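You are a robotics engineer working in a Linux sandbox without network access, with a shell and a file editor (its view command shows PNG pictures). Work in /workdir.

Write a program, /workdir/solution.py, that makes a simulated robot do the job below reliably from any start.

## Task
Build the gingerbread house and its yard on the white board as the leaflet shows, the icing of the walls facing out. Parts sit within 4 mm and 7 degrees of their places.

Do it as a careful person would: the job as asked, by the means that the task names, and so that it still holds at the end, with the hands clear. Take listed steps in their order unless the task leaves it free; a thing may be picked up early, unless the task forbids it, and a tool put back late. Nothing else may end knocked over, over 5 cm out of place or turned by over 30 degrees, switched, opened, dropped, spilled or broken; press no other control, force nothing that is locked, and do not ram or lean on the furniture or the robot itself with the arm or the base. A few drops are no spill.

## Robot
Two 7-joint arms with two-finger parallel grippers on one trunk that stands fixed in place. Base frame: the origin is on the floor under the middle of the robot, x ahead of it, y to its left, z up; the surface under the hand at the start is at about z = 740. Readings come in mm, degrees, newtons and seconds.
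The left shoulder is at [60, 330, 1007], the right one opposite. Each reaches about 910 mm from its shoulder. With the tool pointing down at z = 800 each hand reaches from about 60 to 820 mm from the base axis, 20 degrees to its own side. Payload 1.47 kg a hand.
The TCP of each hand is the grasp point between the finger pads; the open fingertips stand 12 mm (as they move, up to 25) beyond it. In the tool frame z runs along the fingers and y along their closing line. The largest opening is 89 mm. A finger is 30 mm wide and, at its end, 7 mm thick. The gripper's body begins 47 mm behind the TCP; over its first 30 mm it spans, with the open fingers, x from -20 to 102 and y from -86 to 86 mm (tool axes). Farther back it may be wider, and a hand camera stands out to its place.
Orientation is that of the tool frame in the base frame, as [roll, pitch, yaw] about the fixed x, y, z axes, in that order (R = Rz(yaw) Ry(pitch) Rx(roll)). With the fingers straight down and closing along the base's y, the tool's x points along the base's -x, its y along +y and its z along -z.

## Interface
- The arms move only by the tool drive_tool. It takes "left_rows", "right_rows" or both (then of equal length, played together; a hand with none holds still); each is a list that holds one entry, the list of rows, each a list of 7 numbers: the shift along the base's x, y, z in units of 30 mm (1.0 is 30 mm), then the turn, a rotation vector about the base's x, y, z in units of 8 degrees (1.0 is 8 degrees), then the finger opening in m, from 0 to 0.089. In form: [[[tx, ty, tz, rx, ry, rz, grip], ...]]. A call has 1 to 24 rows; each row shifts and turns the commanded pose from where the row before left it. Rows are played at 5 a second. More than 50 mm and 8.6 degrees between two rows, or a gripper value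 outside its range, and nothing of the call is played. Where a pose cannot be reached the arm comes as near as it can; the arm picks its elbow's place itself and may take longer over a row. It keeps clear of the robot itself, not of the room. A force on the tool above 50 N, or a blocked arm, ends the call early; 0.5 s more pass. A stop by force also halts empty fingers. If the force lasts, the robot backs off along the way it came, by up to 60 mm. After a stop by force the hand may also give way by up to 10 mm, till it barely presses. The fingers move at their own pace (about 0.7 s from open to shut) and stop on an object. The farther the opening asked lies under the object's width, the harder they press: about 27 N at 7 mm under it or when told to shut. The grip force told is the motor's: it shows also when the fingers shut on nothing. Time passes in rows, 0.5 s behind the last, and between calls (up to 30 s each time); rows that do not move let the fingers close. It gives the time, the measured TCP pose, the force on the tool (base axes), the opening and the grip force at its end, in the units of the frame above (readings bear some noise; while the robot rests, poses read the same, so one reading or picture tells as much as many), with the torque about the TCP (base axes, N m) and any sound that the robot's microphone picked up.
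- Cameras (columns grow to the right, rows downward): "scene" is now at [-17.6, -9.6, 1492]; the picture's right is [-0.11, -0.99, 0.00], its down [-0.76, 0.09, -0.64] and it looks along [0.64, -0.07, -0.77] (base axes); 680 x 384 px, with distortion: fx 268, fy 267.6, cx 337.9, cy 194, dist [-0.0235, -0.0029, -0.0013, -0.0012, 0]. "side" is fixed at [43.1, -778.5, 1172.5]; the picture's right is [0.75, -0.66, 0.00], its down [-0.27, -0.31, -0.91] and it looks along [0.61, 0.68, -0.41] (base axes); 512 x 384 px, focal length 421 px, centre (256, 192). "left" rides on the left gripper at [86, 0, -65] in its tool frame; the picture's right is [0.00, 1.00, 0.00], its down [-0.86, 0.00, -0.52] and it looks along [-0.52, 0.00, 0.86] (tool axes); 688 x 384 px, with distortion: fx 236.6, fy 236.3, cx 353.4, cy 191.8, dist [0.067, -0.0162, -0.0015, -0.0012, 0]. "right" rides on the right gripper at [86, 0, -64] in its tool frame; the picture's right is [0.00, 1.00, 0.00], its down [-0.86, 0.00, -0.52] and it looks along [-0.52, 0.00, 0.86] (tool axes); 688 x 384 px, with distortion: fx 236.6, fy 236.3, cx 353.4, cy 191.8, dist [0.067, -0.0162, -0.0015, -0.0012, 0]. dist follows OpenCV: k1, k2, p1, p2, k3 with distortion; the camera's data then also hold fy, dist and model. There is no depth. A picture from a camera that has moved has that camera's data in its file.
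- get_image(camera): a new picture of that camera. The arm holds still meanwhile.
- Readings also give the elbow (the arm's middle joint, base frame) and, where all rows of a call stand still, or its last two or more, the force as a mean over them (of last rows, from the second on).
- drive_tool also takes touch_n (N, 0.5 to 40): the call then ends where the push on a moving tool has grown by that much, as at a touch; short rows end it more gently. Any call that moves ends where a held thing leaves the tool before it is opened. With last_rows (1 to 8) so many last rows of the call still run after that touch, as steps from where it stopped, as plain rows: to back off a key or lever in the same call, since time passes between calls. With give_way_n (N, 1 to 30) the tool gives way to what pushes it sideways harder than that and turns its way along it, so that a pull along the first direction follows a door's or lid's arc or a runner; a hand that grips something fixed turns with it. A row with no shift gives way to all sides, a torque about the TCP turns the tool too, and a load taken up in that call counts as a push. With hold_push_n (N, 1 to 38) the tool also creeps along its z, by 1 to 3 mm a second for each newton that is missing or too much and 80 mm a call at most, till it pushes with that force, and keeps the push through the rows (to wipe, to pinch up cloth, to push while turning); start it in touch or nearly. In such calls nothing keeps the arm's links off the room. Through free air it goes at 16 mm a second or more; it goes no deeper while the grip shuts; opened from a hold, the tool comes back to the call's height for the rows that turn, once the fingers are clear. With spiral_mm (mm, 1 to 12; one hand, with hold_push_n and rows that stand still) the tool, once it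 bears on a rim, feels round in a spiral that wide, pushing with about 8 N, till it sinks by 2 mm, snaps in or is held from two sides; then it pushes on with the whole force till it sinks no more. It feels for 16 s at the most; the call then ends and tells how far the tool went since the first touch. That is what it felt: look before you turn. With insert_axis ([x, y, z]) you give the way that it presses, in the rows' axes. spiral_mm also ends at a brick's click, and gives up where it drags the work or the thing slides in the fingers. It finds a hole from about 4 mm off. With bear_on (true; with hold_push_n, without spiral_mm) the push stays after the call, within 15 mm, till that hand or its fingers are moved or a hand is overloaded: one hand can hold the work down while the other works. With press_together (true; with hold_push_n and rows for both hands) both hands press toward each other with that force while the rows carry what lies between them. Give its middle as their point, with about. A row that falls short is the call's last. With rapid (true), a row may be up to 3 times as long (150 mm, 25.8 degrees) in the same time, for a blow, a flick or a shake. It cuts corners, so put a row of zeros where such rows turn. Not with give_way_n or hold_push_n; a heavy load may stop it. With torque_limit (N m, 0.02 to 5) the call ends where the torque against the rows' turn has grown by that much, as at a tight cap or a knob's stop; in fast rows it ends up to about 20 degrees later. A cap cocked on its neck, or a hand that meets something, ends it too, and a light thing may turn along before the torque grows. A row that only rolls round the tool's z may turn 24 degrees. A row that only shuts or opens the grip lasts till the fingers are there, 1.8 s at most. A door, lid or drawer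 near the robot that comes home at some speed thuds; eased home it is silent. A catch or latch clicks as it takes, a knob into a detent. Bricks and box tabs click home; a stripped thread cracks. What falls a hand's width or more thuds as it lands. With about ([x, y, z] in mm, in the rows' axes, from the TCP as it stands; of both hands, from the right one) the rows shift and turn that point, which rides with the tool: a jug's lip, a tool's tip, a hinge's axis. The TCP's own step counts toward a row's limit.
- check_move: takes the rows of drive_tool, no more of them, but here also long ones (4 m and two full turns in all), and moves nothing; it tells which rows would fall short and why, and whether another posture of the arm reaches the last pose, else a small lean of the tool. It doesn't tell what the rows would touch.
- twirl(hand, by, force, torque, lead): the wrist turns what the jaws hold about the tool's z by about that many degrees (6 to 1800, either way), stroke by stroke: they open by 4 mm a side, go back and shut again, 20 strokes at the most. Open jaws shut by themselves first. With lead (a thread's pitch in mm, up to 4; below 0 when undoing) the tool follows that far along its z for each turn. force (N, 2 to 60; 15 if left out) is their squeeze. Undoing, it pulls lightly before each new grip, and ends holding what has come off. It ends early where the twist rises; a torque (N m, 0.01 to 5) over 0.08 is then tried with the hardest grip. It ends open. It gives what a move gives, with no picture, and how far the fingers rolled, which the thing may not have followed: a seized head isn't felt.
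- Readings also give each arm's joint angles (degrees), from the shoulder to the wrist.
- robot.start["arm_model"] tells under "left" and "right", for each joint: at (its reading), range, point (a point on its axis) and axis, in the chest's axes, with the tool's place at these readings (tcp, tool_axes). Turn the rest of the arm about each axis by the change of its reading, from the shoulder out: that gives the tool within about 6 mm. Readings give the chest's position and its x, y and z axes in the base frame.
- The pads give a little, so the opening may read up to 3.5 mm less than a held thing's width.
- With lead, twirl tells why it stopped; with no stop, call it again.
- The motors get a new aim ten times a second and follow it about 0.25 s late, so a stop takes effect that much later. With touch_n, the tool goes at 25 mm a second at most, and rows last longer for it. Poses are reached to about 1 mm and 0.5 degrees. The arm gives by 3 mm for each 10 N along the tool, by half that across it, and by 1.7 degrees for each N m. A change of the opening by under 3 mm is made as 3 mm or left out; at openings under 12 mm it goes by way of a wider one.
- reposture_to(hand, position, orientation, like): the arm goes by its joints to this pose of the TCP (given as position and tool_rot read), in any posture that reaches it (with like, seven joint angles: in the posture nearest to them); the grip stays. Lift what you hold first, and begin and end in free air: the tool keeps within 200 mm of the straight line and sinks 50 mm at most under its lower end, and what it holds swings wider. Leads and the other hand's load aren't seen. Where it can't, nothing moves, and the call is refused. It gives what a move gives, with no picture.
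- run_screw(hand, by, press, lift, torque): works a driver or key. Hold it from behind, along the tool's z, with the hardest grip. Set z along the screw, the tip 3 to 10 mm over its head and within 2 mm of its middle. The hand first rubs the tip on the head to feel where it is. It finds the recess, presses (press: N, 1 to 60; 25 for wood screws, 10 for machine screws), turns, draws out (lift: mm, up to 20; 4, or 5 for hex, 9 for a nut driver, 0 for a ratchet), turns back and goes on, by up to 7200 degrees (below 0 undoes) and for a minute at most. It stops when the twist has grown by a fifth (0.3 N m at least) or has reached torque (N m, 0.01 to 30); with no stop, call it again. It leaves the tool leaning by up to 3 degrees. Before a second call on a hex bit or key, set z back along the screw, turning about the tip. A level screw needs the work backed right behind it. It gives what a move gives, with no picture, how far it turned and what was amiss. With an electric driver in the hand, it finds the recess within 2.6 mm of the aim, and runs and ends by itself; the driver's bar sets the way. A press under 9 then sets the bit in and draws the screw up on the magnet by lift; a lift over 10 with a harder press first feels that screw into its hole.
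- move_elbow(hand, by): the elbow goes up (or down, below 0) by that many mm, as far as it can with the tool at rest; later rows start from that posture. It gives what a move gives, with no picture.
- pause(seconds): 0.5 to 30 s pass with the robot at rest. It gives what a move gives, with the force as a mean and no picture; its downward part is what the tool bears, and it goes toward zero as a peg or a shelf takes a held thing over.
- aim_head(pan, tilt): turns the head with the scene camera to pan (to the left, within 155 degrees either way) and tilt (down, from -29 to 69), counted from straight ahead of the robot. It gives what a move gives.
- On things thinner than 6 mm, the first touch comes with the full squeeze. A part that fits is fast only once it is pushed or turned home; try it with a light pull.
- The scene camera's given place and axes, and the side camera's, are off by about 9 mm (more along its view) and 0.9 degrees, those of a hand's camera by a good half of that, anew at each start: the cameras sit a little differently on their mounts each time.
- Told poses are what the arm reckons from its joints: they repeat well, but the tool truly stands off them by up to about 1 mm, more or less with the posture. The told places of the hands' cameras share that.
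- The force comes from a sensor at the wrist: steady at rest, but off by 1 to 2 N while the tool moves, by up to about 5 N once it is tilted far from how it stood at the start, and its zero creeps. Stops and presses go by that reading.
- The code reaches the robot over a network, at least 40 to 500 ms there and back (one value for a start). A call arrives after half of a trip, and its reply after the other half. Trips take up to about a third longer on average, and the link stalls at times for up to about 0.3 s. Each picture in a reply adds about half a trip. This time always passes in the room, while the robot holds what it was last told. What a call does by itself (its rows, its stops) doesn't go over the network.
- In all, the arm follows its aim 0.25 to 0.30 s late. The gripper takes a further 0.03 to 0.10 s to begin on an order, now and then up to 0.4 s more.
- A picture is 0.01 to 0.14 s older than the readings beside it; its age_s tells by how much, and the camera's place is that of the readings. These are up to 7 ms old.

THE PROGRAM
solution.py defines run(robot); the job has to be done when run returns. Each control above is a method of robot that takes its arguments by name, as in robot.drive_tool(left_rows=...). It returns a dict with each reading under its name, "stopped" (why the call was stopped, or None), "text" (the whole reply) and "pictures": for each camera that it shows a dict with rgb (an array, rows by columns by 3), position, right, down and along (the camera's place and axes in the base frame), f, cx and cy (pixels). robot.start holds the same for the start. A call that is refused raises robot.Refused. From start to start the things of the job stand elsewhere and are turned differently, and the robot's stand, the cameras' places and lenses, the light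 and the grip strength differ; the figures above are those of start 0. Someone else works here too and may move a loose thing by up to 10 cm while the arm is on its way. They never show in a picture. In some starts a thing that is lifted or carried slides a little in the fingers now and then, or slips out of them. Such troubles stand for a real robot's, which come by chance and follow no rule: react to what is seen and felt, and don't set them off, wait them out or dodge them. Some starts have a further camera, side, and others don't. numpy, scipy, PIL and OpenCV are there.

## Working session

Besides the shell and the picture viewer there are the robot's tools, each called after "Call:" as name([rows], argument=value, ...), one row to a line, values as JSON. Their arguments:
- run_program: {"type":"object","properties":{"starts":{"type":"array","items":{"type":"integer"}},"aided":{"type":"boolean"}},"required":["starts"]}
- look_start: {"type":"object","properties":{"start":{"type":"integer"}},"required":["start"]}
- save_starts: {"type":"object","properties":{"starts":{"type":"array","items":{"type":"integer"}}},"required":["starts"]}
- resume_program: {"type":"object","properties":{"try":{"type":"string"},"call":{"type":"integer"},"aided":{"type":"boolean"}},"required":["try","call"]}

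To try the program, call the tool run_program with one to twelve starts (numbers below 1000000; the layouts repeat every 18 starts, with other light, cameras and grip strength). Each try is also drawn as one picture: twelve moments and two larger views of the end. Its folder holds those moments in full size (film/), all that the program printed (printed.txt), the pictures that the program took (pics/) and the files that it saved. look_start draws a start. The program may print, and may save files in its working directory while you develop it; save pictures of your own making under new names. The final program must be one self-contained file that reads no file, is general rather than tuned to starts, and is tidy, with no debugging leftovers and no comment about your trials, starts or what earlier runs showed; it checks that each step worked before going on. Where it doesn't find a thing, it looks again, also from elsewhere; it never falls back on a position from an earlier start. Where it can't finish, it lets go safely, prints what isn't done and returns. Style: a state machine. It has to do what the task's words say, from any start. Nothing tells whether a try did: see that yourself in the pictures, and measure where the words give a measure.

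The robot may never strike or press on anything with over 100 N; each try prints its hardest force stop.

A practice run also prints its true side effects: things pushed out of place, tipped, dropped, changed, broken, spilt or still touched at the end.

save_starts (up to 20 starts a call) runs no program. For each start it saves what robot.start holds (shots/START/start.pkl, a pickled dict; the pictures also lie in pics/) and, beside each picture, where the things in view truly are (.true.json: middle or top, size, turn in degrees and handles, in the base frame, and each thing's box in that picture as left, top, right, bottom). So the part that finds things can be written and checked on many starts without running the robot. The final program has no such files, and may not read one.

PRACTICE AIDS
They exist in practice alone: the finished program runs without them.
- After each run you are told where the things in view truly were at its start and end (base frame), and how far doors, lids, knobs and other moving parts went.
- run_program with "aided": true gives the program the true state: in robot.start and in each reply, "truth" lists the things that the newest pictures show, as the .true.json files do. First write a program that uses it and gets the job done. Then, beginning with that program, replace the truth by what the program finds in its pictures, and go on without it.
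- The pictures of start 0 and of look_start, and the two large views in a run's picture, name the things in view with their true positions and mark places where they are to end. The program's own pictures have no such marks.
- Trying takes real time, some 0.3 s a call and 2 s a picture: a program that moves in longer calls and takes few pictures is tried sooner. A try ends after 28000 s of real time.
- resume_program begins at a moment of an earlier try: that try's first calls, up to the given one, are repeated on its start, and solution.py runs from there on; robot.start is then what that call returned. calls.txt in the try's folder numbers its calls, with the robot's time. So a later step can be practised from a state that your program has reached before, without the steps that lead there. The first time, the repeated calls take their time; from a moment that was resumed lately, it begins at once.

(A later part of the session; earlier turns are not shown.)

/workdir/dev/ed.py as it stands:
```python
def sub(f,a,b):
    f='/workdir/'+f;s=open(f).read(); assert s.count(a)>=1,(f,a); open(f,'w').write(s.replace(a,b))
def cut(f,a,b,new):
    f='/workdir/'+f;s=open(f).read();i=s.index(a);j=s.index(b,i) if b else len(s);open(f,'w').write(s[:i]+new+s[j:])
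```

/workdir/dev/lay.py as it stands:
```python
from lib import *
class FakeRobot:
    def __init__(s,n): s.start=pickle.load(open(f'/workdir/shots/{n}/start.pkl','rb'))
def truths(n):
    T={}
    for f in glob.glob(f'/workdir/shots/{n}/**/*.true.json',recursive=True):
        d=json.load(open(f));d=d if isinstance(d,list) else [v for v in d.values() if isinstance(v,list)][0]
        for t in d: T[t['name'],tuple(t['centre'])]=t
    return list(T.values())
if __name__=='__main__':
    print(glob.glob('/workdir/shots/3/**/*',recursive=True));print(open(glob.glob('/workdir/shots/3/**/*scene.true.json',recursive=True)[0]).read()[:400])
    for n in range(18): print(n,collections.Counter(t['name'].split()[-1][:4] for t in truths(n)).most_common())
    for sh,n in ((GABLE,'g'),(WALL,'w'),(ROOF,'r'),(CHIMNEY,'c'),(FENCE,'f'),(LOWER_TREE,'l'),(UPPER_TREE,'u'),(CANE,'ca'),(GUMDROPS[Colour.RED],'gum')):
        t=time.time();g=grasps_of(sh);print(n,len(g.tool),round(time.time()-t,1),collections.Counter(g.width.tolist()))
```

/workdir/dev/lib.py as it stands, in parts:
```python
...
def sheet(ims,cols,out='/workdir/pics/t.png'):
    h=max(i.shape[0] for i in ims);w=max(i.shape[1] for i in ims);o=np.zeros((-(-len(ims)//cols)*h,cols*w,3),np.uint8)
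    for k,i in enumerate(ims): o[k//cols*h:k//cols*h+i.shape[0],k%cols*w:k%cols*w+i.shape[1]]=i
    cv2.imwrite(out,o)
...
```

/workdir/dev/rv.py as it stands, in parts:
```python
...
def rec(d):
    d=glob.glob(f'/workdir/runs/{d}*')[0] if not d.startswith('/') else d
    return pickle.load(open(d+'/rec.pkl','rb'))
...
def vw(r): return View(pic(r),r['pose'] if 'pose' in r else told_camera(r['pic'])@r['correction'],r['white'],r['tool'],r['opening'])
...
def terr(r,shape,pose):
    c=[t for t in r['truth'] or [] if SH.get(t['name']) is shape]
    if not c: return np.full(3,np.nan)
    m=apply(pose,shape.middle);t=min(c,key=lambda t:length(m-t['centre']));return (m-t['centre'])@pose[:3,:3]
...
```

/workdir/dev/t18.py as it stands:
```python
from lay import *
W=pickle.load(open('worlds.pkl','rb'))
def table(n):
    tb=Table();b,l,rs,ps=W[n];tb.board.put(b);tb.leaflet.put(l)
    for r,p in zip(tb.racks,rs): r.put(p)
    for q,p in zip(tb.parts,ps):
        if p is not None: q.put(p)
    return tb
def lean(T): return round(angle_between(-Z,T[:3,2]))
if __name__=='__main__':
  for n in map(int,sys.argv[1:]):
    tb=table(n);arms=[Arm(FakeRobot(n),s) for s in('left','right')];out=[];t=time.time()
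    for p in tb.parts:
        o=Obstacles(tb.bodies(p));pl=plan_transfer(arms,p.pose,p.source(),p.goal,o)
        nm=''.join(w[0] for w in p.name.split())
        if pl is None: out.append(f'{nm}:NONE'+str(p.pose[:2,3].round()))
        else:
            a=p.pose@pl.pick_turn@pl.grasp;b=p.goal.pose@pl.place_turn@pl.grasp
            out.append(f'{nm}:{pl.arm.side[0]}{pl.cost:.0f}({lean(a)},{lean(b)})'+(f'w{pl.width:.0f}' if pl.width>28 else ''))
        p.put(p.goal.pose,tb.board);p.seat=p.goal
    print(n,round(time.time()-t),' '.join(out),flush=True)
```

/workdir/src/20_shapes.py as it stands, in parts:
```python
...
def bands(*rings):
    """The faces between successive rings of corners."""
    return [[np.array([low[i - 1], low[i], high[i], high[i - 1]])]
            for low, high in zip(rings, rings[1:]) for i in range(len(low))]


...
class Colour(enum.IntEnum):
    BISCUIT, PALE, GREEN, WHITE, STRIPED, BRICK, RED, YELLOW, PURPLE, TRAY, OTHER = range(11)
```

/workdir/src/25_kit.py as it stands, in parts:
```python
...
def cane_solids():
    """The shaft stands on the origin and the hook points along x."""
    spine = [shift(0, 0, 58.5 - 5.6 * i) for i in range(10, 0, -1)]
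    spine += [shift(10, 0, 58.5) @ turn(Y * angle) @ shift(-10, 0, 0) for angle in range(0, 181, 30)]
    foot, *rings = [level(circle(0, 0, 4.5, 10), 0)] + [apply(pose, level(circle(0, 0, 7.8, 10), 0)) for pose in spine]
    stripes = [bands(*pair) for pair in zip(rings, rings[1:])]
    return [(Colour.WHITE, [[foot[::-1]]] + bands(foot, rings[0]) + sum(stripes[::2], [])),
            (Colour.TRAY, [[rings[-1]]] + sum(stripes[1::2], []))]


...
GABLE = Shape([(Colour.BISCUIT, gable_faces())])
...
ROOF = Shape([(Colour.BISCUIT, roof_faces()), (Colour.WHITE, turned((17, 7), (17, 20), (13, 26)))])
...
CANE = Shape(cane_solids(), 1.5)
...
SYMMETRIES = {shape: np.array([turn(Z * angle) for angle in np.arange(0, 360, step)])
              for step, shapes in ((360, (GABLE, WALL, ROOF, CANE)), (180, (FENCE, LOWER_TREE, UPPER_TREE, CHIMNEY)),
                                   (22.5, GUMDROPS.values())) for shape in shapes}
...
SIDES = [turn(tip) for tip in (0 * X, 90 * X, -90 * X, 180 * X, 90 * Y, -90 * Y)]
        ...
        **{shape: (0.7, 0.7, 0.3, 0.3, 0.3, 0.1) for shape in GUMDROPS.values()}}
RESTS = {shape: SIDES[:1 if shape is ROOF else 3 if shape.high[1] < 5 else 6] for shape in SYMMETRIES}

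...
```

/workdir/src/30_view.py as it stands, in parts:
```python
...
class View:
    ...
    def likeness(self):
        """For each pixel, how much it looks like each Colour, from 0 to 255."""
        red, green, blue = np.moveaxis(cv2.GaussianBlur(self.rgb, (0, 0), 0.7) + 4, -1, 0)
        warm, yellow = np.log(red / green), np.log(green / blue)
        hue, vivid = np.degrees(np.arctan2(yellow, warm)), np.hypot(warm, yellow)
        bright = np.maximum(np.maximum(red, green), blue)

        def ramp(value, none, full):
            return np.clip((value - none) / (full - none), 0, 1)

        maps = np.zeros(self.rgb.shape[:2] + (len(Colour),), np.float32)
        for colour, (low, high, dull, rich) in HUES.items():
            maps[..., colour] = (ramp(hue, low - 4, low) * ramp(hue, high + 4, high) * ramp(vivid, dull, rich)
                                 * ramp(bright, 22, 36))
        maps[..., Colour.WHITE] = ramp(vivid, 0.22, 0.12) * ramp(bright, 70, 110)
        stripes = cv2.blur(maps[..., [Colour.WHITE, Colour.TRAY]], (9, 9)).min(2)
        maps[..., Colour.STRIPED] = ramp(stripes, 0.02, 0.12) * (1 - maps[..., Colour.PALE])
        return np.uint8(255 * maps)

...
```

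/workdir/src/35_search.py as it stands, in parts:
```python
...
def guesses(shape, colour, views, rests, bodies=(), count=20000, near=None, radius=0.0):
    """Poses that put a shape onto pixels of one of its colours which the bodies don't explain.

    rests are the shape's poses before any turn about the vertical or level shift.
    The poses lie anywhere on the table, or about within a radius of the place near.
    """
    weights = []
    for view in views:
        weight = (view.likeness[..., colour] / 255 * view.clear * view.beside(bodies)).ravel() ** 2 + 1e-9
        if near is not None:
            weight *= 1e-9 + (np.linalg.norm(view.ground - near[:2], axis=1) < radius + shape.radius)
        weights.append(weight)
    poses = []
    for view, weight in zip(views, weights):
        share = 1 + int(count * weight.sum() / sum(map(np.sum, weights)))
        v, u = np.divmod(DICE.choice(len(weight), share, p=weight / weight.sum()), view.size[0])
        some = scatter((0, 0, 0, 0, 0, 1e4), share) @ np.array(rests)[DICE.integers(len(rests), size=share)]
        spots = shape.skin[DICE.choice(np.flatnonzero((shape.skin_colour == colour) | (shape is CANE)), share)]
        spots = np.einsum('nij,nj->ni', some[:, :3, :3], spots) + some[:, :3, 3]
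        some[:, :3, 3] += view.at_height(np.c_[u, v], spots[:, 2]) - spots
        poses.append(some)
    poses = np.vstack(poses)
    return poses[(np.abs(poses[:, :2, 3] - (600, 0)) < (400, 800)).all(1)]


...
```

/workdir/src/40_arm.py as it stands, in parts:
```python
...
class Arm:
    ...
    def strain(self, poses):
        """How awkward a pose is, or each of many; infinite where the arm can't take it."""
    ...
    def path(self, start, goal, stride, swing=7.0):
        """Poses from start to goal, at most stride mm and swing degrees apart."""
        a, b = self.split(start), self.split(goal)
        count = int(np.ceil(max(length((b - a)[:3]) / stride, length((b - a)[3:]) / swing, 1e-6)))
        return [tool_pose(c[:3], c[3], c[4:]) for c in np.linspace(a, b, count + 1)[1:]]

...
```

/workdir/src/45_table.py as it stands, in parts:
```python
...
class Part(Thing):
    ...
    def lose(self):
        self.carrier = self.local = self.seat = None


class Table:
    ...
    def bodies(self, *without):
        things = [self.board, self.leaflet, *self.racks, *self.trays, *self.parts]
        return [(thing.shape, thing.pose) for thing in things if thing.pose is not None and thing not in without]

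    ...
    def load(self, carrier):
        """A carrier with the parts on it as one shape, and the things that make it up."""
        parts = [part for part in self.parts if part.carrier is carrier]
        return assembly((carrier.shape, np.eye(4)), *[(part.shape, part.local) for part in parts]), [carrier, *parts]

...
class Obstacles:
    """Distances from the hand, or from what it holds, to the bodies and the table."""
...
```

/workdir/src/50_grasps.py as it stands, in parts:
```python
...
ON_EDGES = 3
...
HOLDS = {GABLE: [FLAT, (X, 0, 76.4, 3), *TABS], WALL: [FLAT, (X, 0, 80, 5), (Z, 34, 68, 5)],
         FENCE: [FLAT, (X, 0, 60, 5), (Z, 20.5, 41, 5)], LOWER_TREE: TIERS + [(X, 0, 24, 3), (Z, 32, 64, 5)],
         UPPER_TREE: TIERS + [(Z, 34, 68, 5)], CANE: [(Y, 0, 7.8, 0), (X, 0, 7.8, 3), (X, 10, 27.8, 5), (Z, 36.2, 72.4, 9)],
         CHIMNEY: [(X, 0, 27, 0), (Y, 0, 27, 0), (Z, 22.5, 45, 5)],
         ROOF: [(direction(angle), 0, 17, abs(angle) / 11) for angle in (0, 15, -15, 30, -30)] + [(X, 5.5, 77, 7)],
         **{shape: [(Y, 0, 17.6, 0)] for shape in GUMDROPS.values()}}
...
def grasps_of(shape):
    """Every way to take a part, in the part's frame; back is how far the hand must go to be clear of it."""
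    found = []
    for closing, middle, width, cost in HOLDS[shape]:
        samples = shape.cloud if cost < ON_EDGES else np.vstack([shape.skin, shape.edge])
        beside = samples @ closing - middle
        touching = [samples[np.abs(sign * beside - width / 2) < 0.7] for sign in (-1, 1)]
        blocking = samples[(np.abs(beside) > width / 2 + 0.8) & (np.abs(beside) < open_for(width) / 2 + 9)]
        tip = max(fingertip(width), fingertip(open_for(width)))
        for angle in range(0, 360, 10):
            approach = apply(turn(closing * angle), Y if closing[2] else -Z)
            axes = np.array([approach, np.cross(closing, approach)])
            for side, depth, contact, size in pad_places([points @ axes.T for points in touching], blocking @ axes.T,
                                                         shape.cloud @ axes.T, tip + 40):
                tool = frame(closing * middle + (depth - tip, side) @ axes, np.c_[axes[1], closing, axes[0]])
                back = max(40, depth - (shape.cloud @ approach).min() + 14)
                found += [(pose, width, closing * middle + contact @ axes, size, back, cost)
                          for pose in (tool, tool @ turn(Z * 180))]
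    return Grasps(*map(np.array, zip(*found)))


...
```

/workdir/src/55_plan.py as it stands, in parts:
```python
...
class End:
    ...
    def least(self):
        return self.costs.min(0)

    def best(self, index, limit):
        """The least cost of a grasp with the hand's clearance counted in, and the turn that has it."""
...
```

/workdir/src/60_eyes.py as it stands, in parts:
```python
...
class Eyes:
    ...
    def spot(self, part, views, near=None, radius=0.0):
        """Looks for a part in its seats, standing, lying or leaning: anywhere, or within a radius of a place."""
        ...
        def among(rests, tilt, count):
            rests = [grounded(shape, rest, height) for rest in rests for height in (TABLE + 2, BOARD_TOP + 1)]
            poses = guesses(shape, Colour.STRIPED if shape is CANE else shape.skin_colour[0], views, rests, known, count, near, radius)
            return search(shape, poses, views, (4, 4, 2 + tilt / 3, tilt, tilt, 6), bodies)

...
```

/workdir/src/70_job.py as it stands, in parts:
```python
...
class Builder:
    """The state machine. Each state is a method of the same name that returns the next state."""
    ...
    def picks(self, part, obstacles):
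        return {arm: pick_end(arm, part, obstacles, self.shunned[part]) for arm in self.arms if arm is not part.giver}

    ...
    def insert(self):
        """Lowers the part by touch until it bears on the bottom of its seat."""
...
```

```bash
cd /workdir; sed -n '/#699 PLAN/,$p' runs/020_start79/log.txt | grep -v "search rack\|fit rack\|fit board" | cut -c1-150 | grep -v "s0.[0-4]" | head -120
```

```text
1493s #699 PLAN right candy cane
    right cost 3.6 w7.8 to right candy cane grasp [10.   0.  76.4] [ 0.  0. -1.] cam [1. 0. 0.] cpu 0.3
1493s #699 APPROACH 
    seen cane v[212] s0.76 c0.35 n97 [ 0.1  0.  -0.1 -0.3 -0.5  0.2] err[ 0.3 -0.  -1.1] tilt 2/2
      reg right candy cane a rack [ 646.3 -443.   780.9] [-0.03, -0.01, 1.0]
1498s #701 GRASP 
      grip 0.0 -> 8.1 28.0 N F [-0.2 -1.1  0.4]
    learn cane v[213] s0.71 c0.08 n134 [-1.9  0.1  0.8  0.1  1.4 -0. ] err[-0.7  0.1 -0.6] tilt 3/2
1510s #708 CARRY 
      grip 0.0 -> 0.0 22.7 N F [-0.5 -0.8  0.4]
    SOUND DROPPED at[209,1,116]
1514s #711 SEEK right candy cane
    search cane v[214, 215, 216, 217, 218, 219, 220, 221] s0.53 c0.56 n84 [834.3 114.2 728.4] err[ 213.5   26.3 -212.2] tilt 64/4
    search cane v[220, 221, 222, 223, 224, 225, 226, 227] s0.51 c0.41 n363 [517.3 259.8 747.8] err[ 105.4  -32.2 -173.4] tilt 89/4
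      reg right candy cane None [542.8 232.1 748.7] [0.0, 1.0, 0.0]
    search cane v[227, 228, 229, 230, 231, 232, 233, 234] s0.50 c0.48 n249 [ 438.  -270.6  733.6] err[ -25.  -190.8    7.1] tilt 1/90
    search cane v[227, 228, 229, 230, 231, 232, 233, 234] s0.58 c0.47 n229 [ 438.8 -279.   716.5] err[ -16.3 -191.2   -4.9] tilt 6/90
    search cane v[227, 228, 229, 230, 231, 232, 233, 234] s0.71 c0.31 n127 [ 628.1 -471.2  747. ] err[  1.7 139.2 -57.4] tilt 29/90
      reg right candy cane None [ 621.1 -453.5  779.3] [0.07, 0.48, 0.88]
    search cane v[235, 236, 237] s0.53 c0.52 n208 [ 805.  -218.1  754.2] err[-170.    77.1   26. ] tilt 0/90
    search cane v[235, 236, 237] s0.58 c0.28 n355 [ 691.4 -404.5  747.1] err[-53.2  16.  136.2] tilt 90/90
    search cane v[235, 236, 237] s0.56 c0.41 n750 [ 672.5 -415.9  787.8] err[-34.4 -74.2 123.1] tilt 123/90
      reg right candy cane None [ 798.1 -225.6  790.3] [-0.0, 0.01, 1.0]
1734s #768 PLAN right candy cane
    right cost 3.8 w7.8 to right candy cane grasp [13.9  0.  70. ] [-0.3  0.  -0.9] cam [-0.9  0.   0.3] cpu 0.2
1734s #768 APPROACH 
    meas cane v[238] s0.50 c0.32 n122 err[-165.6   90.5   25.8] tilt 0/90 | +0.10 [ 3.2 16.4 -0.1 -0.1  0.2 27.3] TAKEN err[-105.3  159.5   25.8] tilt
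1747s #770 GRASP 
      grip 0.0 -> 0.0 23.2 N F [-0.4 -1.2  0.7]
      grip 19.8 -> 20.0 0.1 N F [-0.3 -1.1  0.7]
1758s #776 SEEK right candy cane
    search cane v[239, 240, 241, 242] s0.75 c0.48 n761 [ 607.6 -271.7  763.5] err[ 0.7 -0.7 -1.4] tilt 90/90
    search cane v[239, 240, 241, 242] s0.76 c0.48 n760 [ 607.7 -271.5  763.9] err[ 0.7 -0.7 -1.5] tilt 90/90
      reg right candy cane None [ 627.5 -303.5  764.7] [-0.0, -1.0, 0.0]
    search cane v[243, 244, 245] s0.75 c0.76 n886 [ 607.4 -272.3  764. ] err[ 1.6 -1.  -1.2] tilt 90/90
    search cane v[243, 244, 245] s0.69 c0.62 n893 [ 607.1 -272.7  765.2] err[ 2.2 -3.7 -1.1] tilt 93/90
      reg right candy cane None [ 627.  -304.3  764.7] [0.0, -1.0, -0.0]
1799s #791 PLAN right candy cane
    right cost 12.5 w7.8 to the other hand grasp [  0.  -23.8  36.3] [ 0.  1. -0.] cam [-0.  0.  1.] cpu 21.3
1799s #791 APPROACH 
    meas cane v[246] s0.74 c0.83 n324 err[ 0.6 -1.6 -0.6] tilt 90/90 | -0.00 [-0.9  0.   0.6  0.  -0.3 -0. ] 
      reg right candy cane None [ 628.1 -304.   764.7] [-0.0, -1.0, 0.0]
1828s #793 GRASP 
      STOP drive_tool stopped in row 1 (right hand): the force on the tool passed its limit at 50 N (the readings are from after the
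      grip 0.0 -> 3.9 0.1 N F [ 0.4 -0.6  3.7]
      grip 19.8 -> 19.5 0.1 N F [-0.3 -0.6  0.9]
1837s #798 SEEK right candy cane
    search cane v[247, 248, 249, 250] s0.64 c0.10 n130 [ 617.3 -469.2  752.3] err[  7.2 132.7 -60.1] tilt 33/90
    search cane v[247, 248, 249, 250, 251, 252] s0.62 c0.20 n214 [528.7  20.3 741.6] err[ 1.2 -4.  -4.2] tilt 0/4
    search cane v[247, 248, 249, 250, 251, 252] s0.62 c0.51 n90 [525.7  22.7 760.3] err[22.4 17.3 44.9] tilt 105/4
      reg right candy cane None [544.2  -7.6 748.2] [-0.28, -0.93, -0.26]
    search cane v[253, 254, 255] s0.68 c0.83 n433 [528.   19.8 747.2] err[1.2 0.5 1. ] tilt 2/4
      reg right candy cane None [527.5  31.2 782.9] [-0.04, -0.0, 1.0]
1898s #821 PLAN right candy cane
    right cost 4.3 w7.8 to right candy cane grasp [10.   0.  76.4] [ 0.  0. -1.] cam [1. 0. 0.] cpu 2.3
1898s #821 APPROACH 
    meas cane v[256] s0.75 c0.61 n105 err[ 2.5 -0.3  1.1] tilt 2/4 | -0.11 [ 2.9 -0.8  0.1 -0.  -0.   1.2] 
      reg right candy cane None [528.1  32.5 783. ] [-0.04, -0.0, 1.0]
1914s #823 GRASP 
      grip 0.0 -> 8.1 27.6 N F [-0.1 -0.5  0.5]
    learn cane v[257] s0.68 c0.48 n117 [-3.3  0.1  0.2  0.   2.4 -0. ] err[0.4 0.  0.9] tilt 5/4
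1921s #828 CARRY 
    meas cane v[258] s0.66 c0.25 n76 err[0.6 1.  0.6] tilt 5/4 | +0.04 [ -4.1  -0.  -14.   -0.   14.4  -0. ] 
1930s #832 AIM 
    meas cane v[260] s0.78 c0.47 n159 err[ 1.2 -1.1  0.3] tilt 4/4 | -0.32 [  4.8  -0.  -17.9  -0.   -0.    0. ] 
1933s #834 INSERT 
      push 3.5 [ 0.   0.4 12.1 -0.  -0.1  0.1] op 8.1 touch
      push 7 [ 0.   0.8 12.1 -0.  -0.1  0.1] op 8.1 touch
1939s #838 SHOW 
    meas cane v[261, 262] s0.74 c0.62 n293 err[-0.4 -0.8 -0.3] tilt 4/4 | +0.00 [-1.4 -0.  -0.1 -0.   2.1 -0. ] 
    learn cane v[261] s0.72 c0.47 n159 [-0.1 -0.   0.8  0.   0.5  0. ] err[-0.2 -0.9  0.3] tilt 5/4
1952s #843 CARRY 
    meas cane v[263] s0.72 c0.47 n159 err[-0.1 -0.9  0.4] tilt 5/4 | -0.18 [ -7.5  -0.  -18.3   0.   14.5  -0. ] 
1955s #846 AIM 
    meas cane v[265] s0.79 c0.47 n159 err[ 1.7 -0.6  1.4] tilt 3/2 | -0.21 [ 5.8 -0.  -1.5 -0.  -2.7  0. ] 
1958s #848 INSERT 
      push 3.5 [ 0.8  0.3  1.4 -0.1 -0.   0.2] op 8.1 touch
1964s #850 RELEASE 
      grip 19.8 -> 20.0 0.2 N F [-0.2 -0.3  0.7]
1967s #852 CHECK 
    meas cane v[266] s0.79 c0.75 n94 err[-0.2 -1.3 -0.5] tilt 5/4 | +0.01 [ 3.3  0.2  0.9 -1.3  1.2 -0.8] 
1967s #853 PLAN red gumdrop
    right cost 8.0 w17.6 to red gumdrop grasp [-3.5  0.  30.5] [ 0.  0. -1.] cam [1. 0. 0.] cpu 1.1
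1967s #853 APPROACH 
    meas red v[267] s0.83 c0.88 n72  | -0.00 [  0.2   0.6   0.    0.    0.  -34.2] 
      reg red gumdrop None [ 742.  -168.9  749. ] [0.0, 0.0, 1.0]
1977s #856 GRASP 
      grip 15.0 -> 16.4 3.7 N F [-0.1 -0.3  1. ]
    learn red v[268] s0.72 c0.82 n62 [ 1.1 -0.   0.8 -0.  -0.1  0. ] 
1987s #863 CARRY 
      SOUND heard: thud
      grip 15.0 -> 15.1 0.1 N F [ 0.1 -0.3  0.7]
    SOUND DROPPED at[-32,-92,65]
1993s #866 SEEK red gumdrop
    search red v[269, 270, 271, 272] s0.84 c0.19 n139 [430.8 -72.9 748.2] 
    search red v[269, 270, 271, 272] s0.65 c0.19 n115 [422.4 -68.  750.9] 
    search red v[271, 272, 273, 274, 275, 276, 277, 278] s0.81 c0.36 n317 [430.4 -73.5 747.7] 
    search red v[271, 272, 273, 274, 275, 276, 277, 278] s0.81 c0.34 n311 [430.4 -73.5 747.8] 
      reg red gumdrop None [422.3 -69.5 748.8] [0.0, 1.0, -0.0]
    search red v[279, 280, 281] s0.56 c0.62 n134 [421.1 -70.1 753.4] 
    search red v[279, 280, 281] s0.91 c0.54 n170 [429.6 -73.8 749.6] 
      reg red gumdrop None [421.4 -70.  749.3] [0.71, 0.7, -0.03]
2088s #895 PLAN red gumdrop
    right cost 8.0 w17.6 to red gumdrop grasp [-3.5  0.  30.5] [ 0.  0. -1.] cam [1. 0. 0.] cpu 279.8
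2088s #895 FINISH 
    GAVE UP Error red gumdrop
```

```bash
cd /workdir; for r in 014_start2 015_start10 018_start58; do echo == $r; grep -B7 -A40 "left the tool" runs/$r/log.txt | grep -v "fit \|search\|sight\|meas\|learn\|seen" | grep -B4 -A5 "left the tool" | cut -c1-170; done | head -70
cat > dev/rs.py <<'E'
from t18 import *
from rv import *
def restore(run,view=-1,part=None,pose=None):
    "builder with the table as it was believed at a view"
    S=pickle.load(open(glob.glob(f'/workdir/runs/{run}*/snaps.pkl')[0],'rb'));s=S[max(S)] if view==-1 else S[view]
    class R: start=s['start'];Refused=Exception
    b=Builder(R);T=[b.table.board,b.table.leaflet,*b.table.racks,*b.table.parts]
    for t,(c,local,seat) in zip(T,s['things']):
        t.carrier,t.local=None if c is None else T[c],local
        if isinstance(t,Part): t.seat=t.goal if seat=='goal' else None if seat is None else b.table.slots[seat]
    b.part=next(p for p in b.table.parts if not p.done)
    return b
def why(b,p,arms=None):
    o=Obstacles(b.table.bodies(p))
    for arm,e in b.picks(p,o).items():
        for w in np.unique(e.grasps.width):
            ix=np.flatnonzero((e.grasps.width==w));st=arm.strain(e.tools[:,ix]).min(0);fin=ix[np.isfinite(e.least[ix])]
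            ok=[(round(c,1),lean(e.tools[t,i])) for i in fin[np.argsort(e.least[fin])][:600] for c,t in [e.best(i,60)] if t is not None]
            print(arm.side,w,'n',len(ix),'reach',np.isfinite(st).sum(),'ground',len(fin),'free',len(ok),sorted(ok)[:3])
E
cd dev; python - <<'E'
from rs import *
for r in ('020_start73','020_start87','020_start79'):
    b=restore(r);print(r,b.part.name,b.part.middle);why(b,b.part)
E
```

```text
== 014_start2
== 015_start10
== 018_start58
020_start73 window gable [692.72 148.92 754.34]
left 7.0 n 4020 reach 0 ground 0 free 0 []
left 14.6 n 164 reach 4 ground 2 free 0 []
left 76.4 n 200 reach 0 ground 0 free 0 []
right 7.0 n 4020 reach 0 ground 0 free 0 []
right 14.6 n 164 reach 4 ground 2 free 0 []
right 76.4 n 200 reach 0 ground 0 free 0 []
020_start87 window gable [869.7  401.28 753.29]
left 7.0 n 4020 reach 0 ground 0 free 0 []
left 14.6 n 164 reach 0 ground 0 free 0 []
left 76.4 n 200 reach 0 ground 0 free 0 []
right 7.0 n 4020 reach 0 ground 0 free 0 []
right 14.6 n 164 reach 0 ground 0 free 0 []
right 76.4 n 200 reach 0 ground 0 free 0 []
020_start79 red gumdrop [421.38 -70.02 749.29]
left 17.6 n 8488 reach 4948 ground 912 free 352 [(np.float64(2.5), 12), (np.float64(2.6), 12), (np.float64(2.6), 12)]
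right 17.6 n 8488 reach 5968 ground 1100 free 333 [(np.float64(2.6), 12), (np.float64(2.6), 12), (np.float64(2.6), 12)]
```

```bash
cd /workdir/dev; python - <<'E'
from rs import *
g=grasps_of(GABLE)
for w in (76.4,14.6):
    print(w,collections.Counter(tuple(t[:3,2].round(2)+0) for t in g.tool[g.width==w]))
s=np.vstack([GABLE.skin,GABLE.edge]);print(s[np.abs(s[:,0]-38.2)<.7].round(1).tolist())
E
```

```text
76.4 Counter({(np.float64(0.0), np.float64(0.0), np.float64(-1.0)): 36, (np.float64(0.0), np.float64(0.17), np.float64(-0.98)): 32, (np.float64(0.0), np.float64(-0.17), np.float64(-0.98)): 32, (np.float64(0.0), np.float64(0.34), np.float64(-0.94)): 20, (np.float64(0.0), np.float64(-0.34), np.float64(-0.94)): 20, (np.float64(0.0), np.float64(0.5), np.float64(-0.87)): 16, (np.float64(0.0), np.float64(-0.5), np.float64(-0.87)): 16, (np.float64(0.0), np.float64(0.64), np.float64(-0.77)): 6, (np.float64(0.0), np.float64(-0.64), np.float64(-0.77)): 6, (np.float64(0.0), np.float64(0.77), np.float64(-0.64)): 4, (np.float64(0.0), np.float64(0.87), np.float64(-0.5)): 4, (np.float64(0.0), np.float64(-0.87), np.float64(-0.5)): 4, (np.float64(0.0), np.float64(-0.77), np.float64(-0.64)): 4})
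14.6 Counter({(np.float64(-0.57), np.float64(0.0), np.float64(-0.82)): 18, (np.float64(0.57), np.float64(0.0), np.float64(-0.82)): 18, (np.float64(-0.56), np.float64(-0.17), np.float64(-0.81)): 14, (np.float64(-0.56), np.float64(0.17), np.float64(-0.81)): 14, (np.float64(0.56), np.float64(0.17), np.float64(-0.81)): 14, (np.float64(0.56), np.float64(-0.17), np.float64(-0.81)): 14, (np.float64(-0.54), np.float64(-0.34), np.float64(-0.77)): 8, (np.float64(-0.54), np.float64(0.34), np.float64(-0.77)): 8, (np.float64(0.54), np.float64(0.34), np.float64(-0.77)): 8, (np.float64(0.54), np.float64(-0.34), np.float64(-0.77)): 8, (np.float64(-0.5), np.float64(-0.5), np.float64(-0.71)): 6, (np.float64(-0.5), np.float64(0.5), np.float64(-0.71)): 6, (np.float64(0.5), np.float64(0.5), np.float64(-0.71)): 6, (np.float64(0.5), np.float64(-0.5), np.float64(-0.71)): 6, (np.float64(-0.44), np.float64(-0.64), np.float64(-0.63)): 4, (np.float64(-0.44), np.float64(0.64), np.float64(-0.63)): 4, (np.float64(0.44), np.float64(0.64), np.float64(-0.63)): 4, (np.float64(0.44), np.float64(-0.64), np.float64(-0.63)): 4})
[[38.0, 1.8, 0.0], [38.0, -1.8, 0.0], [38.1, 1.8, 80.3], [38.1, -1.8, 80.3], [37.9, 1.8, 92.6], [37.9, -1.7, 92.6], [37.5, 3.5, 90.3], [37.5, -3.5, 90.3], [37.9, 3.5, 92.6], [37.9, -3.5, 92.6], [38.2, -2.6, 91.3], [38.2, -0.9, 91.3], [38.2, 0.9, 91.3], [38.2, 2.6, 91.3], [37.7, -2.6, 94.0], [37.7, -0.9, 94.0], [37.7, 0.9, 94.0], [37.7, 2.6, 94.0]]
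```

```bash
cd /workdir; python - <<'E'
import sys;sys.path.insert(0,'dev')
from ed import *
f='src/50_grasps.py'
sub(f,'''        samples = shape.cloud if cost < ON_EDGES else np.vstack([shape.skin, shape.edge])
        beside = samples @ closing - middle
        touching = [samples[np.abs(sign * beside - width / 2) < 0.7] for sign in (-1, 1)]
''','''        samples, facing = shape.cloud, np.sign(shape.cloud @ closing - middle)
        if cost >= ON_EDGES:
            samples = np.vstack([shape.skin, shape.edge, shape.edge])
            facing = np.vstack([shape.skin_normal, shape.normal_a, shape.normal_b]) @ closing
        beside = samples @ closing - middle
        touching = [samples[(np.abs(sign * beside - width / 2) < 0.7) & (sign * facing > 0.6)] for sign in (-1, 1)]
''')
E
cd dev; python - <<'E'
from rs import *
for s in HOLDS:
    g=grasps_of(s);print({float(w):int((g.width==w).sum()) for w in np.unique(g.width)})
for r in ('020_start73','020_start87'):
    b=restore(r);print(r,b.part.name,b.part.middle);why(b,b.part)
E
cd ..; for r in 017_start21 018_start54 018_start67; do sed -n '/INSPECT/,$p' runs/$r/log.txt | grep "meas\|SEEK" | cut -c1-140; done; cd dev; python rv.py 020_start79 215 216 217 240
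```

```text
{7.0: 4020, 14.6: 1084, 76.4: 2326}
{7.0: 5236, 68.0: 6916, 80.0: 7556}
{7.0: 7862, 41.0: 8220, 60.0: 10132}
{7.0: 8206, 24.0: 220, 31.0: 470, 43.4: 766, 54.0: 6678, 64.0: 10024}
{7.0: 7294, 31.0: 470, 43.4: 766, 54.0: 5844, 68.0: 5576}
{7.8: 12472, 27.8: 2324, 72.4: 6360}
{27.0: 12004, 45.0: 9872}
{17.0: 356, 77.0: 4768}
{17.6: 8488}
{17.6: 8488}
{17.6: 8488}
020_start73 window gable [692.72 148.92 754.34]
left 7.0 n 4020 reach 0 ground 0 free 0 []
left 14.6 n 1084 reach 140 ground 24 free 20 [(np.float64(14.6), 7), (np.float64(14.9), 7), (np.float64(15.0), 4)]
left 76.4 n 2326 reach 336 ground 168 free 147 [(np.float64(10.4), 2), (np.float64(10.5), 2), (np.float64(10.5), 2)]
right 7.0 n 4020 reach 0 ground 0 free 0 []
right 14.6 n 1084 reach 84 ground 6 free 2 [(np.float64(21.8), 9), (np.float64(22.9), 9)]
right 76.4 n 2326 reach 0 ground 0 free 0 []
020_start87 window gable [869.7  401.28 753.29]
left 7.0 n 4020 reach 0 ground 0 free 0 []
left 14.6 n 1084 reach 0 ground 0 free 0 []
left 76.4 n 2326 reach 0 ground 0 free 0 []
right 7.0 n 4020 reach 0 ground 0 free 0 []
right 14.6 n 1084 reach 0 ground 0 free 0 []
right 76.4 n 2326 reach 0 ground 0 free 0 []
    meas chimney v[201, 202, 203] s0.62 c0.90 n665 err[ 0.7 -0.7  0.4] tilt 1/0 | -0.01 [ 0.5  0.4 -0.4 -2.2  0.3  0.3] 
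    meas fence v[201, 202, 203] s0.69 c0.26 n372 err[ 0.2  0.2 -0.4] tilt 0/0 | +0.04 [-0.1 -0.2  1.   3.6 -0.1  0.1] 
    meas fence v[201, 202, 203] s0.69 c0.43 n483 err[ 1.5  1.5 -0.4] tilt 0/0 | -0.05 [-0.3 -0.6  1.4 -5.9 -2.  -0.6] 
    meas upper v[201, 202, 203] s0.71 c0.81 n386 err[-0.6 -0.2  0.2] tilt 0/0 | +0.02 [-0.5 -0.2  1.2 -0.8 -0.9 -1.5] 
    meas upper v[201, 202, 203] s0.70 c0.80 n460 err[1.2 1.5 0.1] tilt 1/0 | +0.01 [-0.8  0.4 -0.  -0.5  0.5  0.4] 
    meas cane v[201, 202, 203] s0.65 c0.65 n440 err[ 1.2 -0.6 -0.3] tilt 5/4 | +0.01 [-0.7 -1.2  1.5 -0.5  2.2 -1.6] 
    meas cane v[201, 202, 203] s0.70 c0.67 n429 err[-0.6  1.1 -0.5] tilt 4/4 | +0.02 [-0.7  0.1  2.  -0.4  1.2 -1.8] 
    meas red v[201, 202, 203] s0.63 c0.71 n156  | +0.04 [ 0.2 -0.4  2.   0.6  1.2 12.3] 
    meas yellow v[201, 202, 203] s0.70 c0.86 n156  | +0.01 [ 0.4 -0.2  1.2  0.6 -0.4 -9.4] 
    meas purple v[201, 202, 203] s0.78 c0.93 n150  | +0.04 [-0.2  0.9  2.1  1.1 -0.2  5.9] 
    meas chimney v[157, 158, 159] s0.63 c0.93 n672 err[-0.6  0.2  0.5] tilt 0/0 | -0.00 [ 0.1  0.4 -0.3  0.7  0.1 -0.2] 
    meas fence v[157, 158, 159] s0.69 c0.40 n470 err[-0.1  0.6 -0.2] tilt 0/0 | +0.00 [-0.   0.5 -0.  -1.2 -0.  -0.2] 
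    meas fence v[157, 158, 159] s0.67 c0.29 n376 err[-0.3 -1.7 -0.3] tilt 1/0 | +0.01 [-0.4 -0.6 -0.2  3.9  2.   0.3] 
    meas upper v[157, 158, 159] s0.68 c0.71 n396 err[-0.2 -1.2  0.3] tilt 0/0 | +0.04 [ 0.8 -0.9 -0.1 -1.  -0.4 -1.4] 
    meas upper v[157, 158, 159] s0.67 c0.84 n362 err[ 0.1 -0.9  0.2] tilt 0/0 | +0.03 [ 0.3  1.  -0.2  1.9 -1.2  4.5] 
    meas cane v[157, 158, 159] s0.72 c0.66 n442 err[ 1.8 -0.6 -0.1] tilt 5/4 | +0.00 [-0.5  0.   0.8 -0.6  0.3 -1. ] 
    meas cane v[157, 158, 159] s0.63 c0.67 n469 err[-0.4  0.1 -0.5] tilt 5/4 | -0.01 [-1.   0.4  0.6  0.3  2.7  1.4] 
    meas red v[157, 158, 159] s0.76 c0.37 n169  | +0.02 [ 0.1  0.1  0.5 -0.9 -0.4 15. ] 
    meas yellow v[157, 158, 159] s0.69 c0.82 n173  | -0.01 [-0.1  0.1 -0.4  0.  -0.3  9.3] 
    meas purple v[157, 158, 159] s0.68 c0.95 n169  | +0.00 [-0.9 -0.5  0.8  0.5  2.4 -1.6] 
    meas chimney v[160, 161, 162] s0.68 c0.93 n679 err[0.1 0.3 0.2] tilt 1/0 | +0.00 [-0.7  0.2 -1.   1.1 -0.   0.6] 
    meas fence v[160, 161, 162] s0.75 c0.35 n387 err[-0.6 -0.2 -0.5] tilt 0/0 | +0.06 [ 0.6  1.1 -1.2  1.6  0.1  0.6] 
    meas fence v[160, 161, 162] s0.68 c0.57 n489 err[-0.5  0.1 -0.5] tilt 0/0 | +0.00 [ 0.2  0.1 -0.1 -0.1  0.  -0.2] 
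    meas upper v[160, 161, 162] s0.74 c0.72 n342 err[-0.  -0.2  0. ] tilt 0/0 | +0.01 [-0.7  0.7 -0.3  0.8  0.3 -2.5] 
    meas upper v[160, 161, 162] s0.68 c0.77 n354 err[-0.  -0.2  0. ] tilt 0/0 | +0.03 [-0.1 -1.  -1.1 -0.5  0.9  0.4] 
    meas cane v[160, 161, 162] s0.69 c0.62 n503 err[ 0.7  0.1 -0.6] tilt 4/4 | +0.02 [-1.8 -0.3  0.  -0.8  2.8 -1.1] 
    meas cane v[160, 161, 162] s0.72 c0.66 n482 err[ 0.4 -0.  -0.6] tilt 5/4 | -0.01 [-0.1 -0.2 -0.  -0.4  1.4 -2.2] 
    meas red v[160, 161, 162] s0.71 c0.76 n150  | -0.01 [-0.1  0.1  0.4 -2.3 -2.4 -2.9] 
    meas yellow v[160, 161, 162] s0.72 c0.87 n162  | +0.01 [-0.2  0.3 -0.6  2.1 -0.2 17.1] 
    meas purple v[160, 161, 162] s0.81 c0.96 n167  | +0.01 [ -0.3  -0.1  -0.3  -0.2  -0.6 -10.9] 
```

View /workdir/pics/t.png

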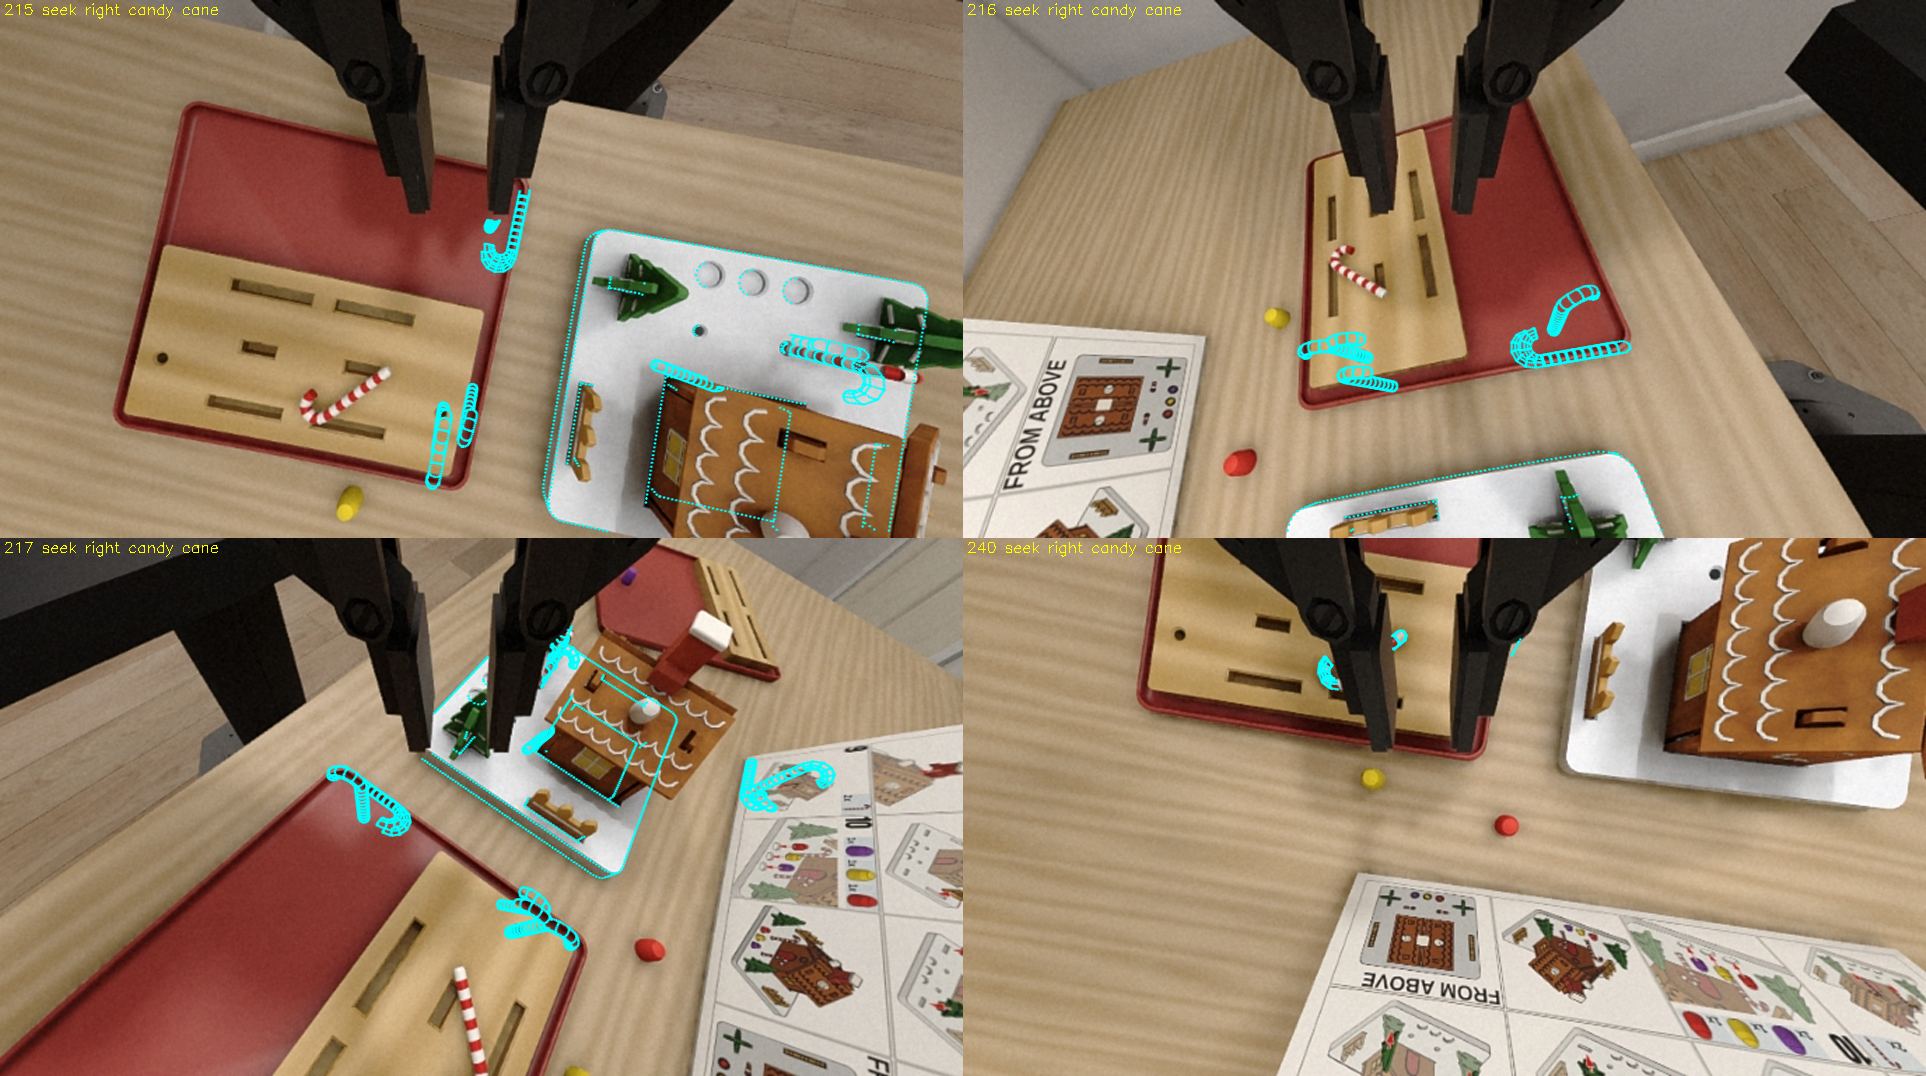

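```bash
cd /workdir/dev; python - <<'E'
from rv import *
R=rec('020_start79');ims=[]
for i in (214,215,246,253,256,260):
    v=vw(R[i]);im=np.clip(v.rgb[...,::-1],0,255).astype(np.uint8)//2;im[...,1]=np.maximum(im[...,1],v.likeness[...,Colour.STRIPED]);ims.append(im)
sheet(ims,3)
E
```

```text
(no output)
```

View /workdir/pics/t.png

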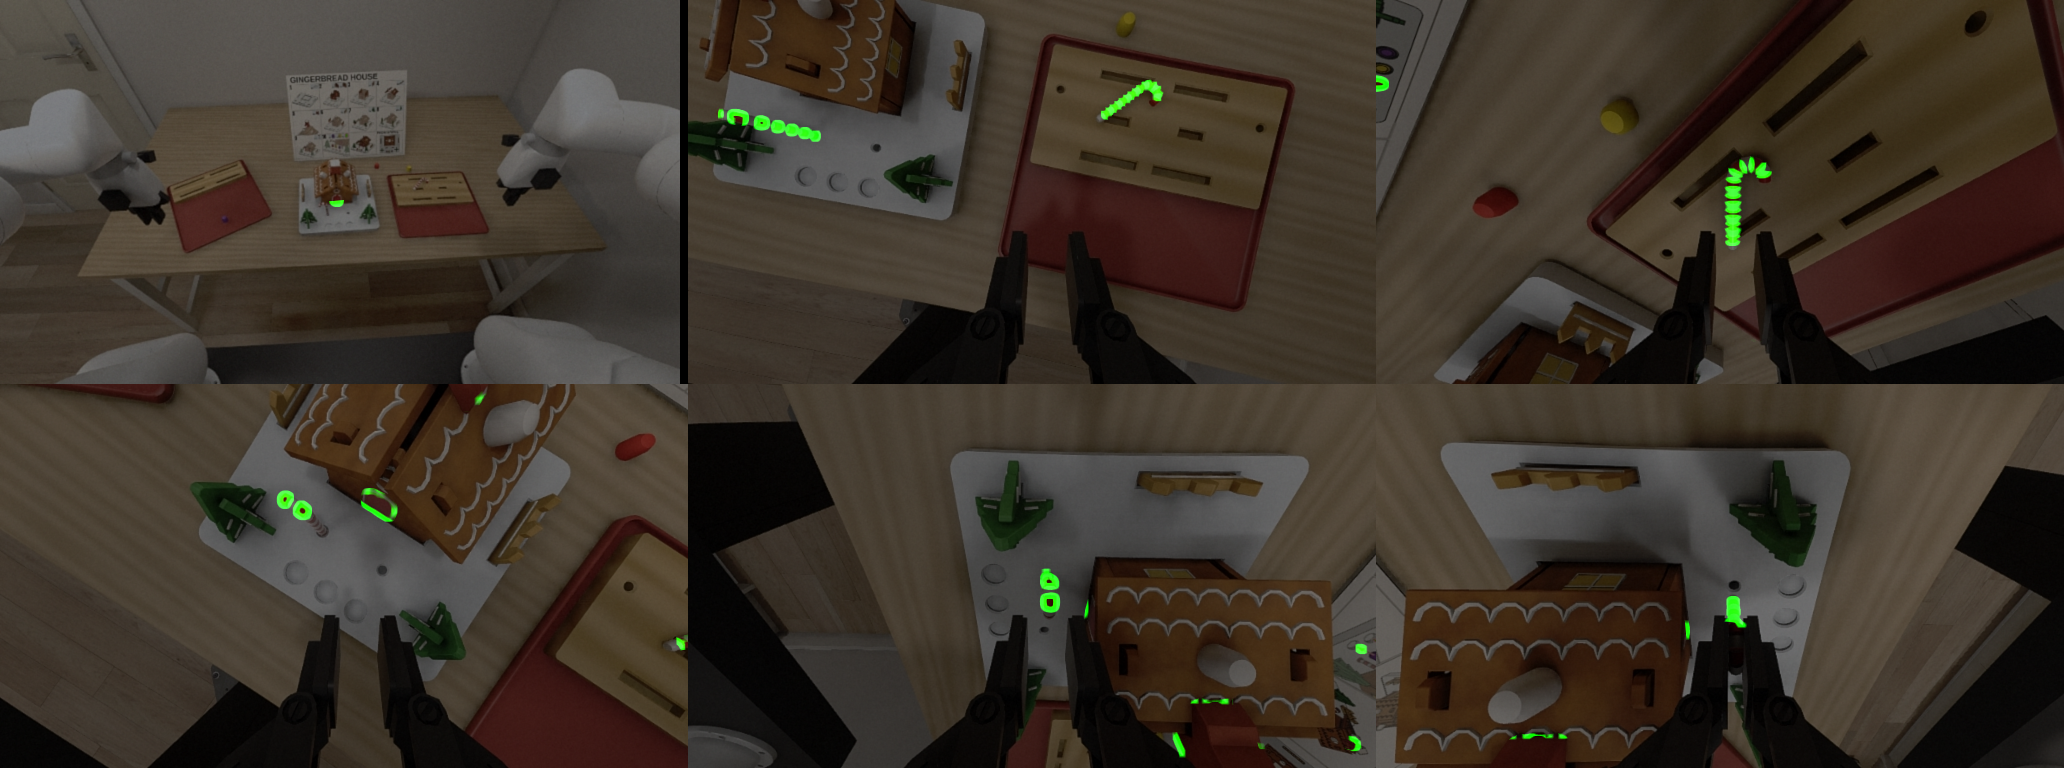

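```bash
cd /workdir; python - <<'E'
import sys;sys.path.insert(0,'dev')
from ed import *
sub('src/20_shapes.py',"BISCUIT, PALE, GREEN, WHITE, STRIPED, BRICK, RED, YELLOW, PURPLE, TRAY, OTHER = range(11)","BISCUIT, PALE, GREEN, WHITE, WHITE_STRIPE, RED_STRIPE, BRICK, RED, YELLOW, PURPLE, TRAY, OTHER = range(12)")
sub('src/25_kit.py','''    return [(Colour.WHITE, [[foot[::-1]]] + bands(foot, rings[0]) + sum(stripes[::2], [])),
            (Colour.TRAY, [[rings[-1]]] + sum(stripes[1::2], []))]''','''    return [(Colour.RED_STRIPE, [[rings[-1]]] + sum(stripes[1::2], [])),
            (Colour.WHITE_STRIPE, [[foot[::-1]]] + bands(foot, rings[0]) + sum(stripes[::2], []))]''')
sub('src/25_kit.py',"RESTS = {shape: SIDES[:1 if shape is ROOF else 3 if shape.high[1] < 5 else 6] for shape in SYMMETRIES}",
"THIN = [shape for shape in SYMMETRIES if shape.high[1] < 5]\nRESTS = {shape: SIDES[::3] if shape is ROOF else SIDES[:3] if shape in THIN else SIDES for shape in SYMMETRIES}")
sub('src/30_view.py','''        stripes = cv2.blur(maps[..., [Colour.WHITE, Colour.TRAY]], (9, 9)).min(2)
        maps[..., Colour.STRIPED] = ramp(stripes, 0.02, 0.12) * (1 - maps[..., Colour.PALE])
''','''        for stripe, own, other in ((Colour.WHITE_STRIPE, Colour.WHITE, Colour.TRAY), (Colour.RED_STRIPE, Colour.TRAY, Colour.WHITE)):
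            maps[..., stripe] = maps[..., own] * ramp(cv2.blur(maps[..., other], (17, 17)), 0.005, 0.04)
''')
sub('src/35_search.py',"(shape.skin_colour == colour) | (shape is CANE)","shape.skin_colour == colour")
sub('src/60_eyes.py',"Colour.STRIPED if shape is CANE else shape.skin_colour[0]","shape.skin_colour[0]")
E
cd dev; cat > t45.py <<'E'
from rs import *
import re
# replay every SEEK of a run: first spot() on the first views, against truth
def seeks(run):
    R=rec(run);out=[];i=0
    while i<len(R):
        if R[i]['state']=='seek' and R[i]['tool'] is None: out.append(i)
        i+=1
    return R,out
if __name__=='__main__':
    R=rec('020_start79');b=restore('020_start79',699);p=b.part;p.lose();print(p.name)
    for ids,near,rad in (((214,215,216,217),(581,-221,758),130),((243,244,245),(627,-304,764),25),((247,248,249,250),(627,-304,758),130),((253,254,255),(544,-7,748),25),((235,236,237),(621,-453,779),25)):
        V=[vw(R[i]) for i in ids]
        for k in range(2):
            p.lose();t=time.time();r=b.eyes.spot(p,V,np.array(near,float),rad);print(ids,r,r and (p.middle,terr(R[ids[-1]],CANE,p.pose)),round(time.time()-t))
E
python t45.py
```

```text
right candy cane
(214, 215, 216, 217) True (array([ 626.33, -304.64,  764.71]), array([ 2.3 , -1.71, -1.5 ])) 11
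(214, 215, 216, 217) True (array([ 626.42, -304.68,  764.71]), array([ 2.27, -1.71, -1.41])) 10
(243, 244, 245) True (array([ 627.05, -304.34,  764.71]), array([ 1.57, -1.71, -1.2 ])) 7
(243, 244, 245) True (array([ 627.06, -304.33,  764.71]), array([ 1.56, -1.71, -1.19])) 6
(247, 248, 249, 250) True (array([ 628.11, -305.89,  764.71]), array([ 1.11, -1.71, -1.54])) 11
(247, 248, 249, 250) True (array([ 628.09, -305.88,  764.71]), array([ 1.11, -1.71, -1.56])) 11
(253, 254, 255) True (array([527.36,  32.09, 783.23]), array([2.1 , 0.54, 1.25])) 9
(253, 254, 255) True (array([527.13,  31.5 , 783.05]), array([1.5 , 0.82, 1.09])) 8
(235, 236, 237) True (array([ 627.87, -303.2 ,  764.71]), array([ 0.2 , -1.71, -1.37])) 8
(235, 236, 237) True (array([ 628.31, -301.96,  759.93]), array([-0.65,  3.17, -1.9 ])) 8
```

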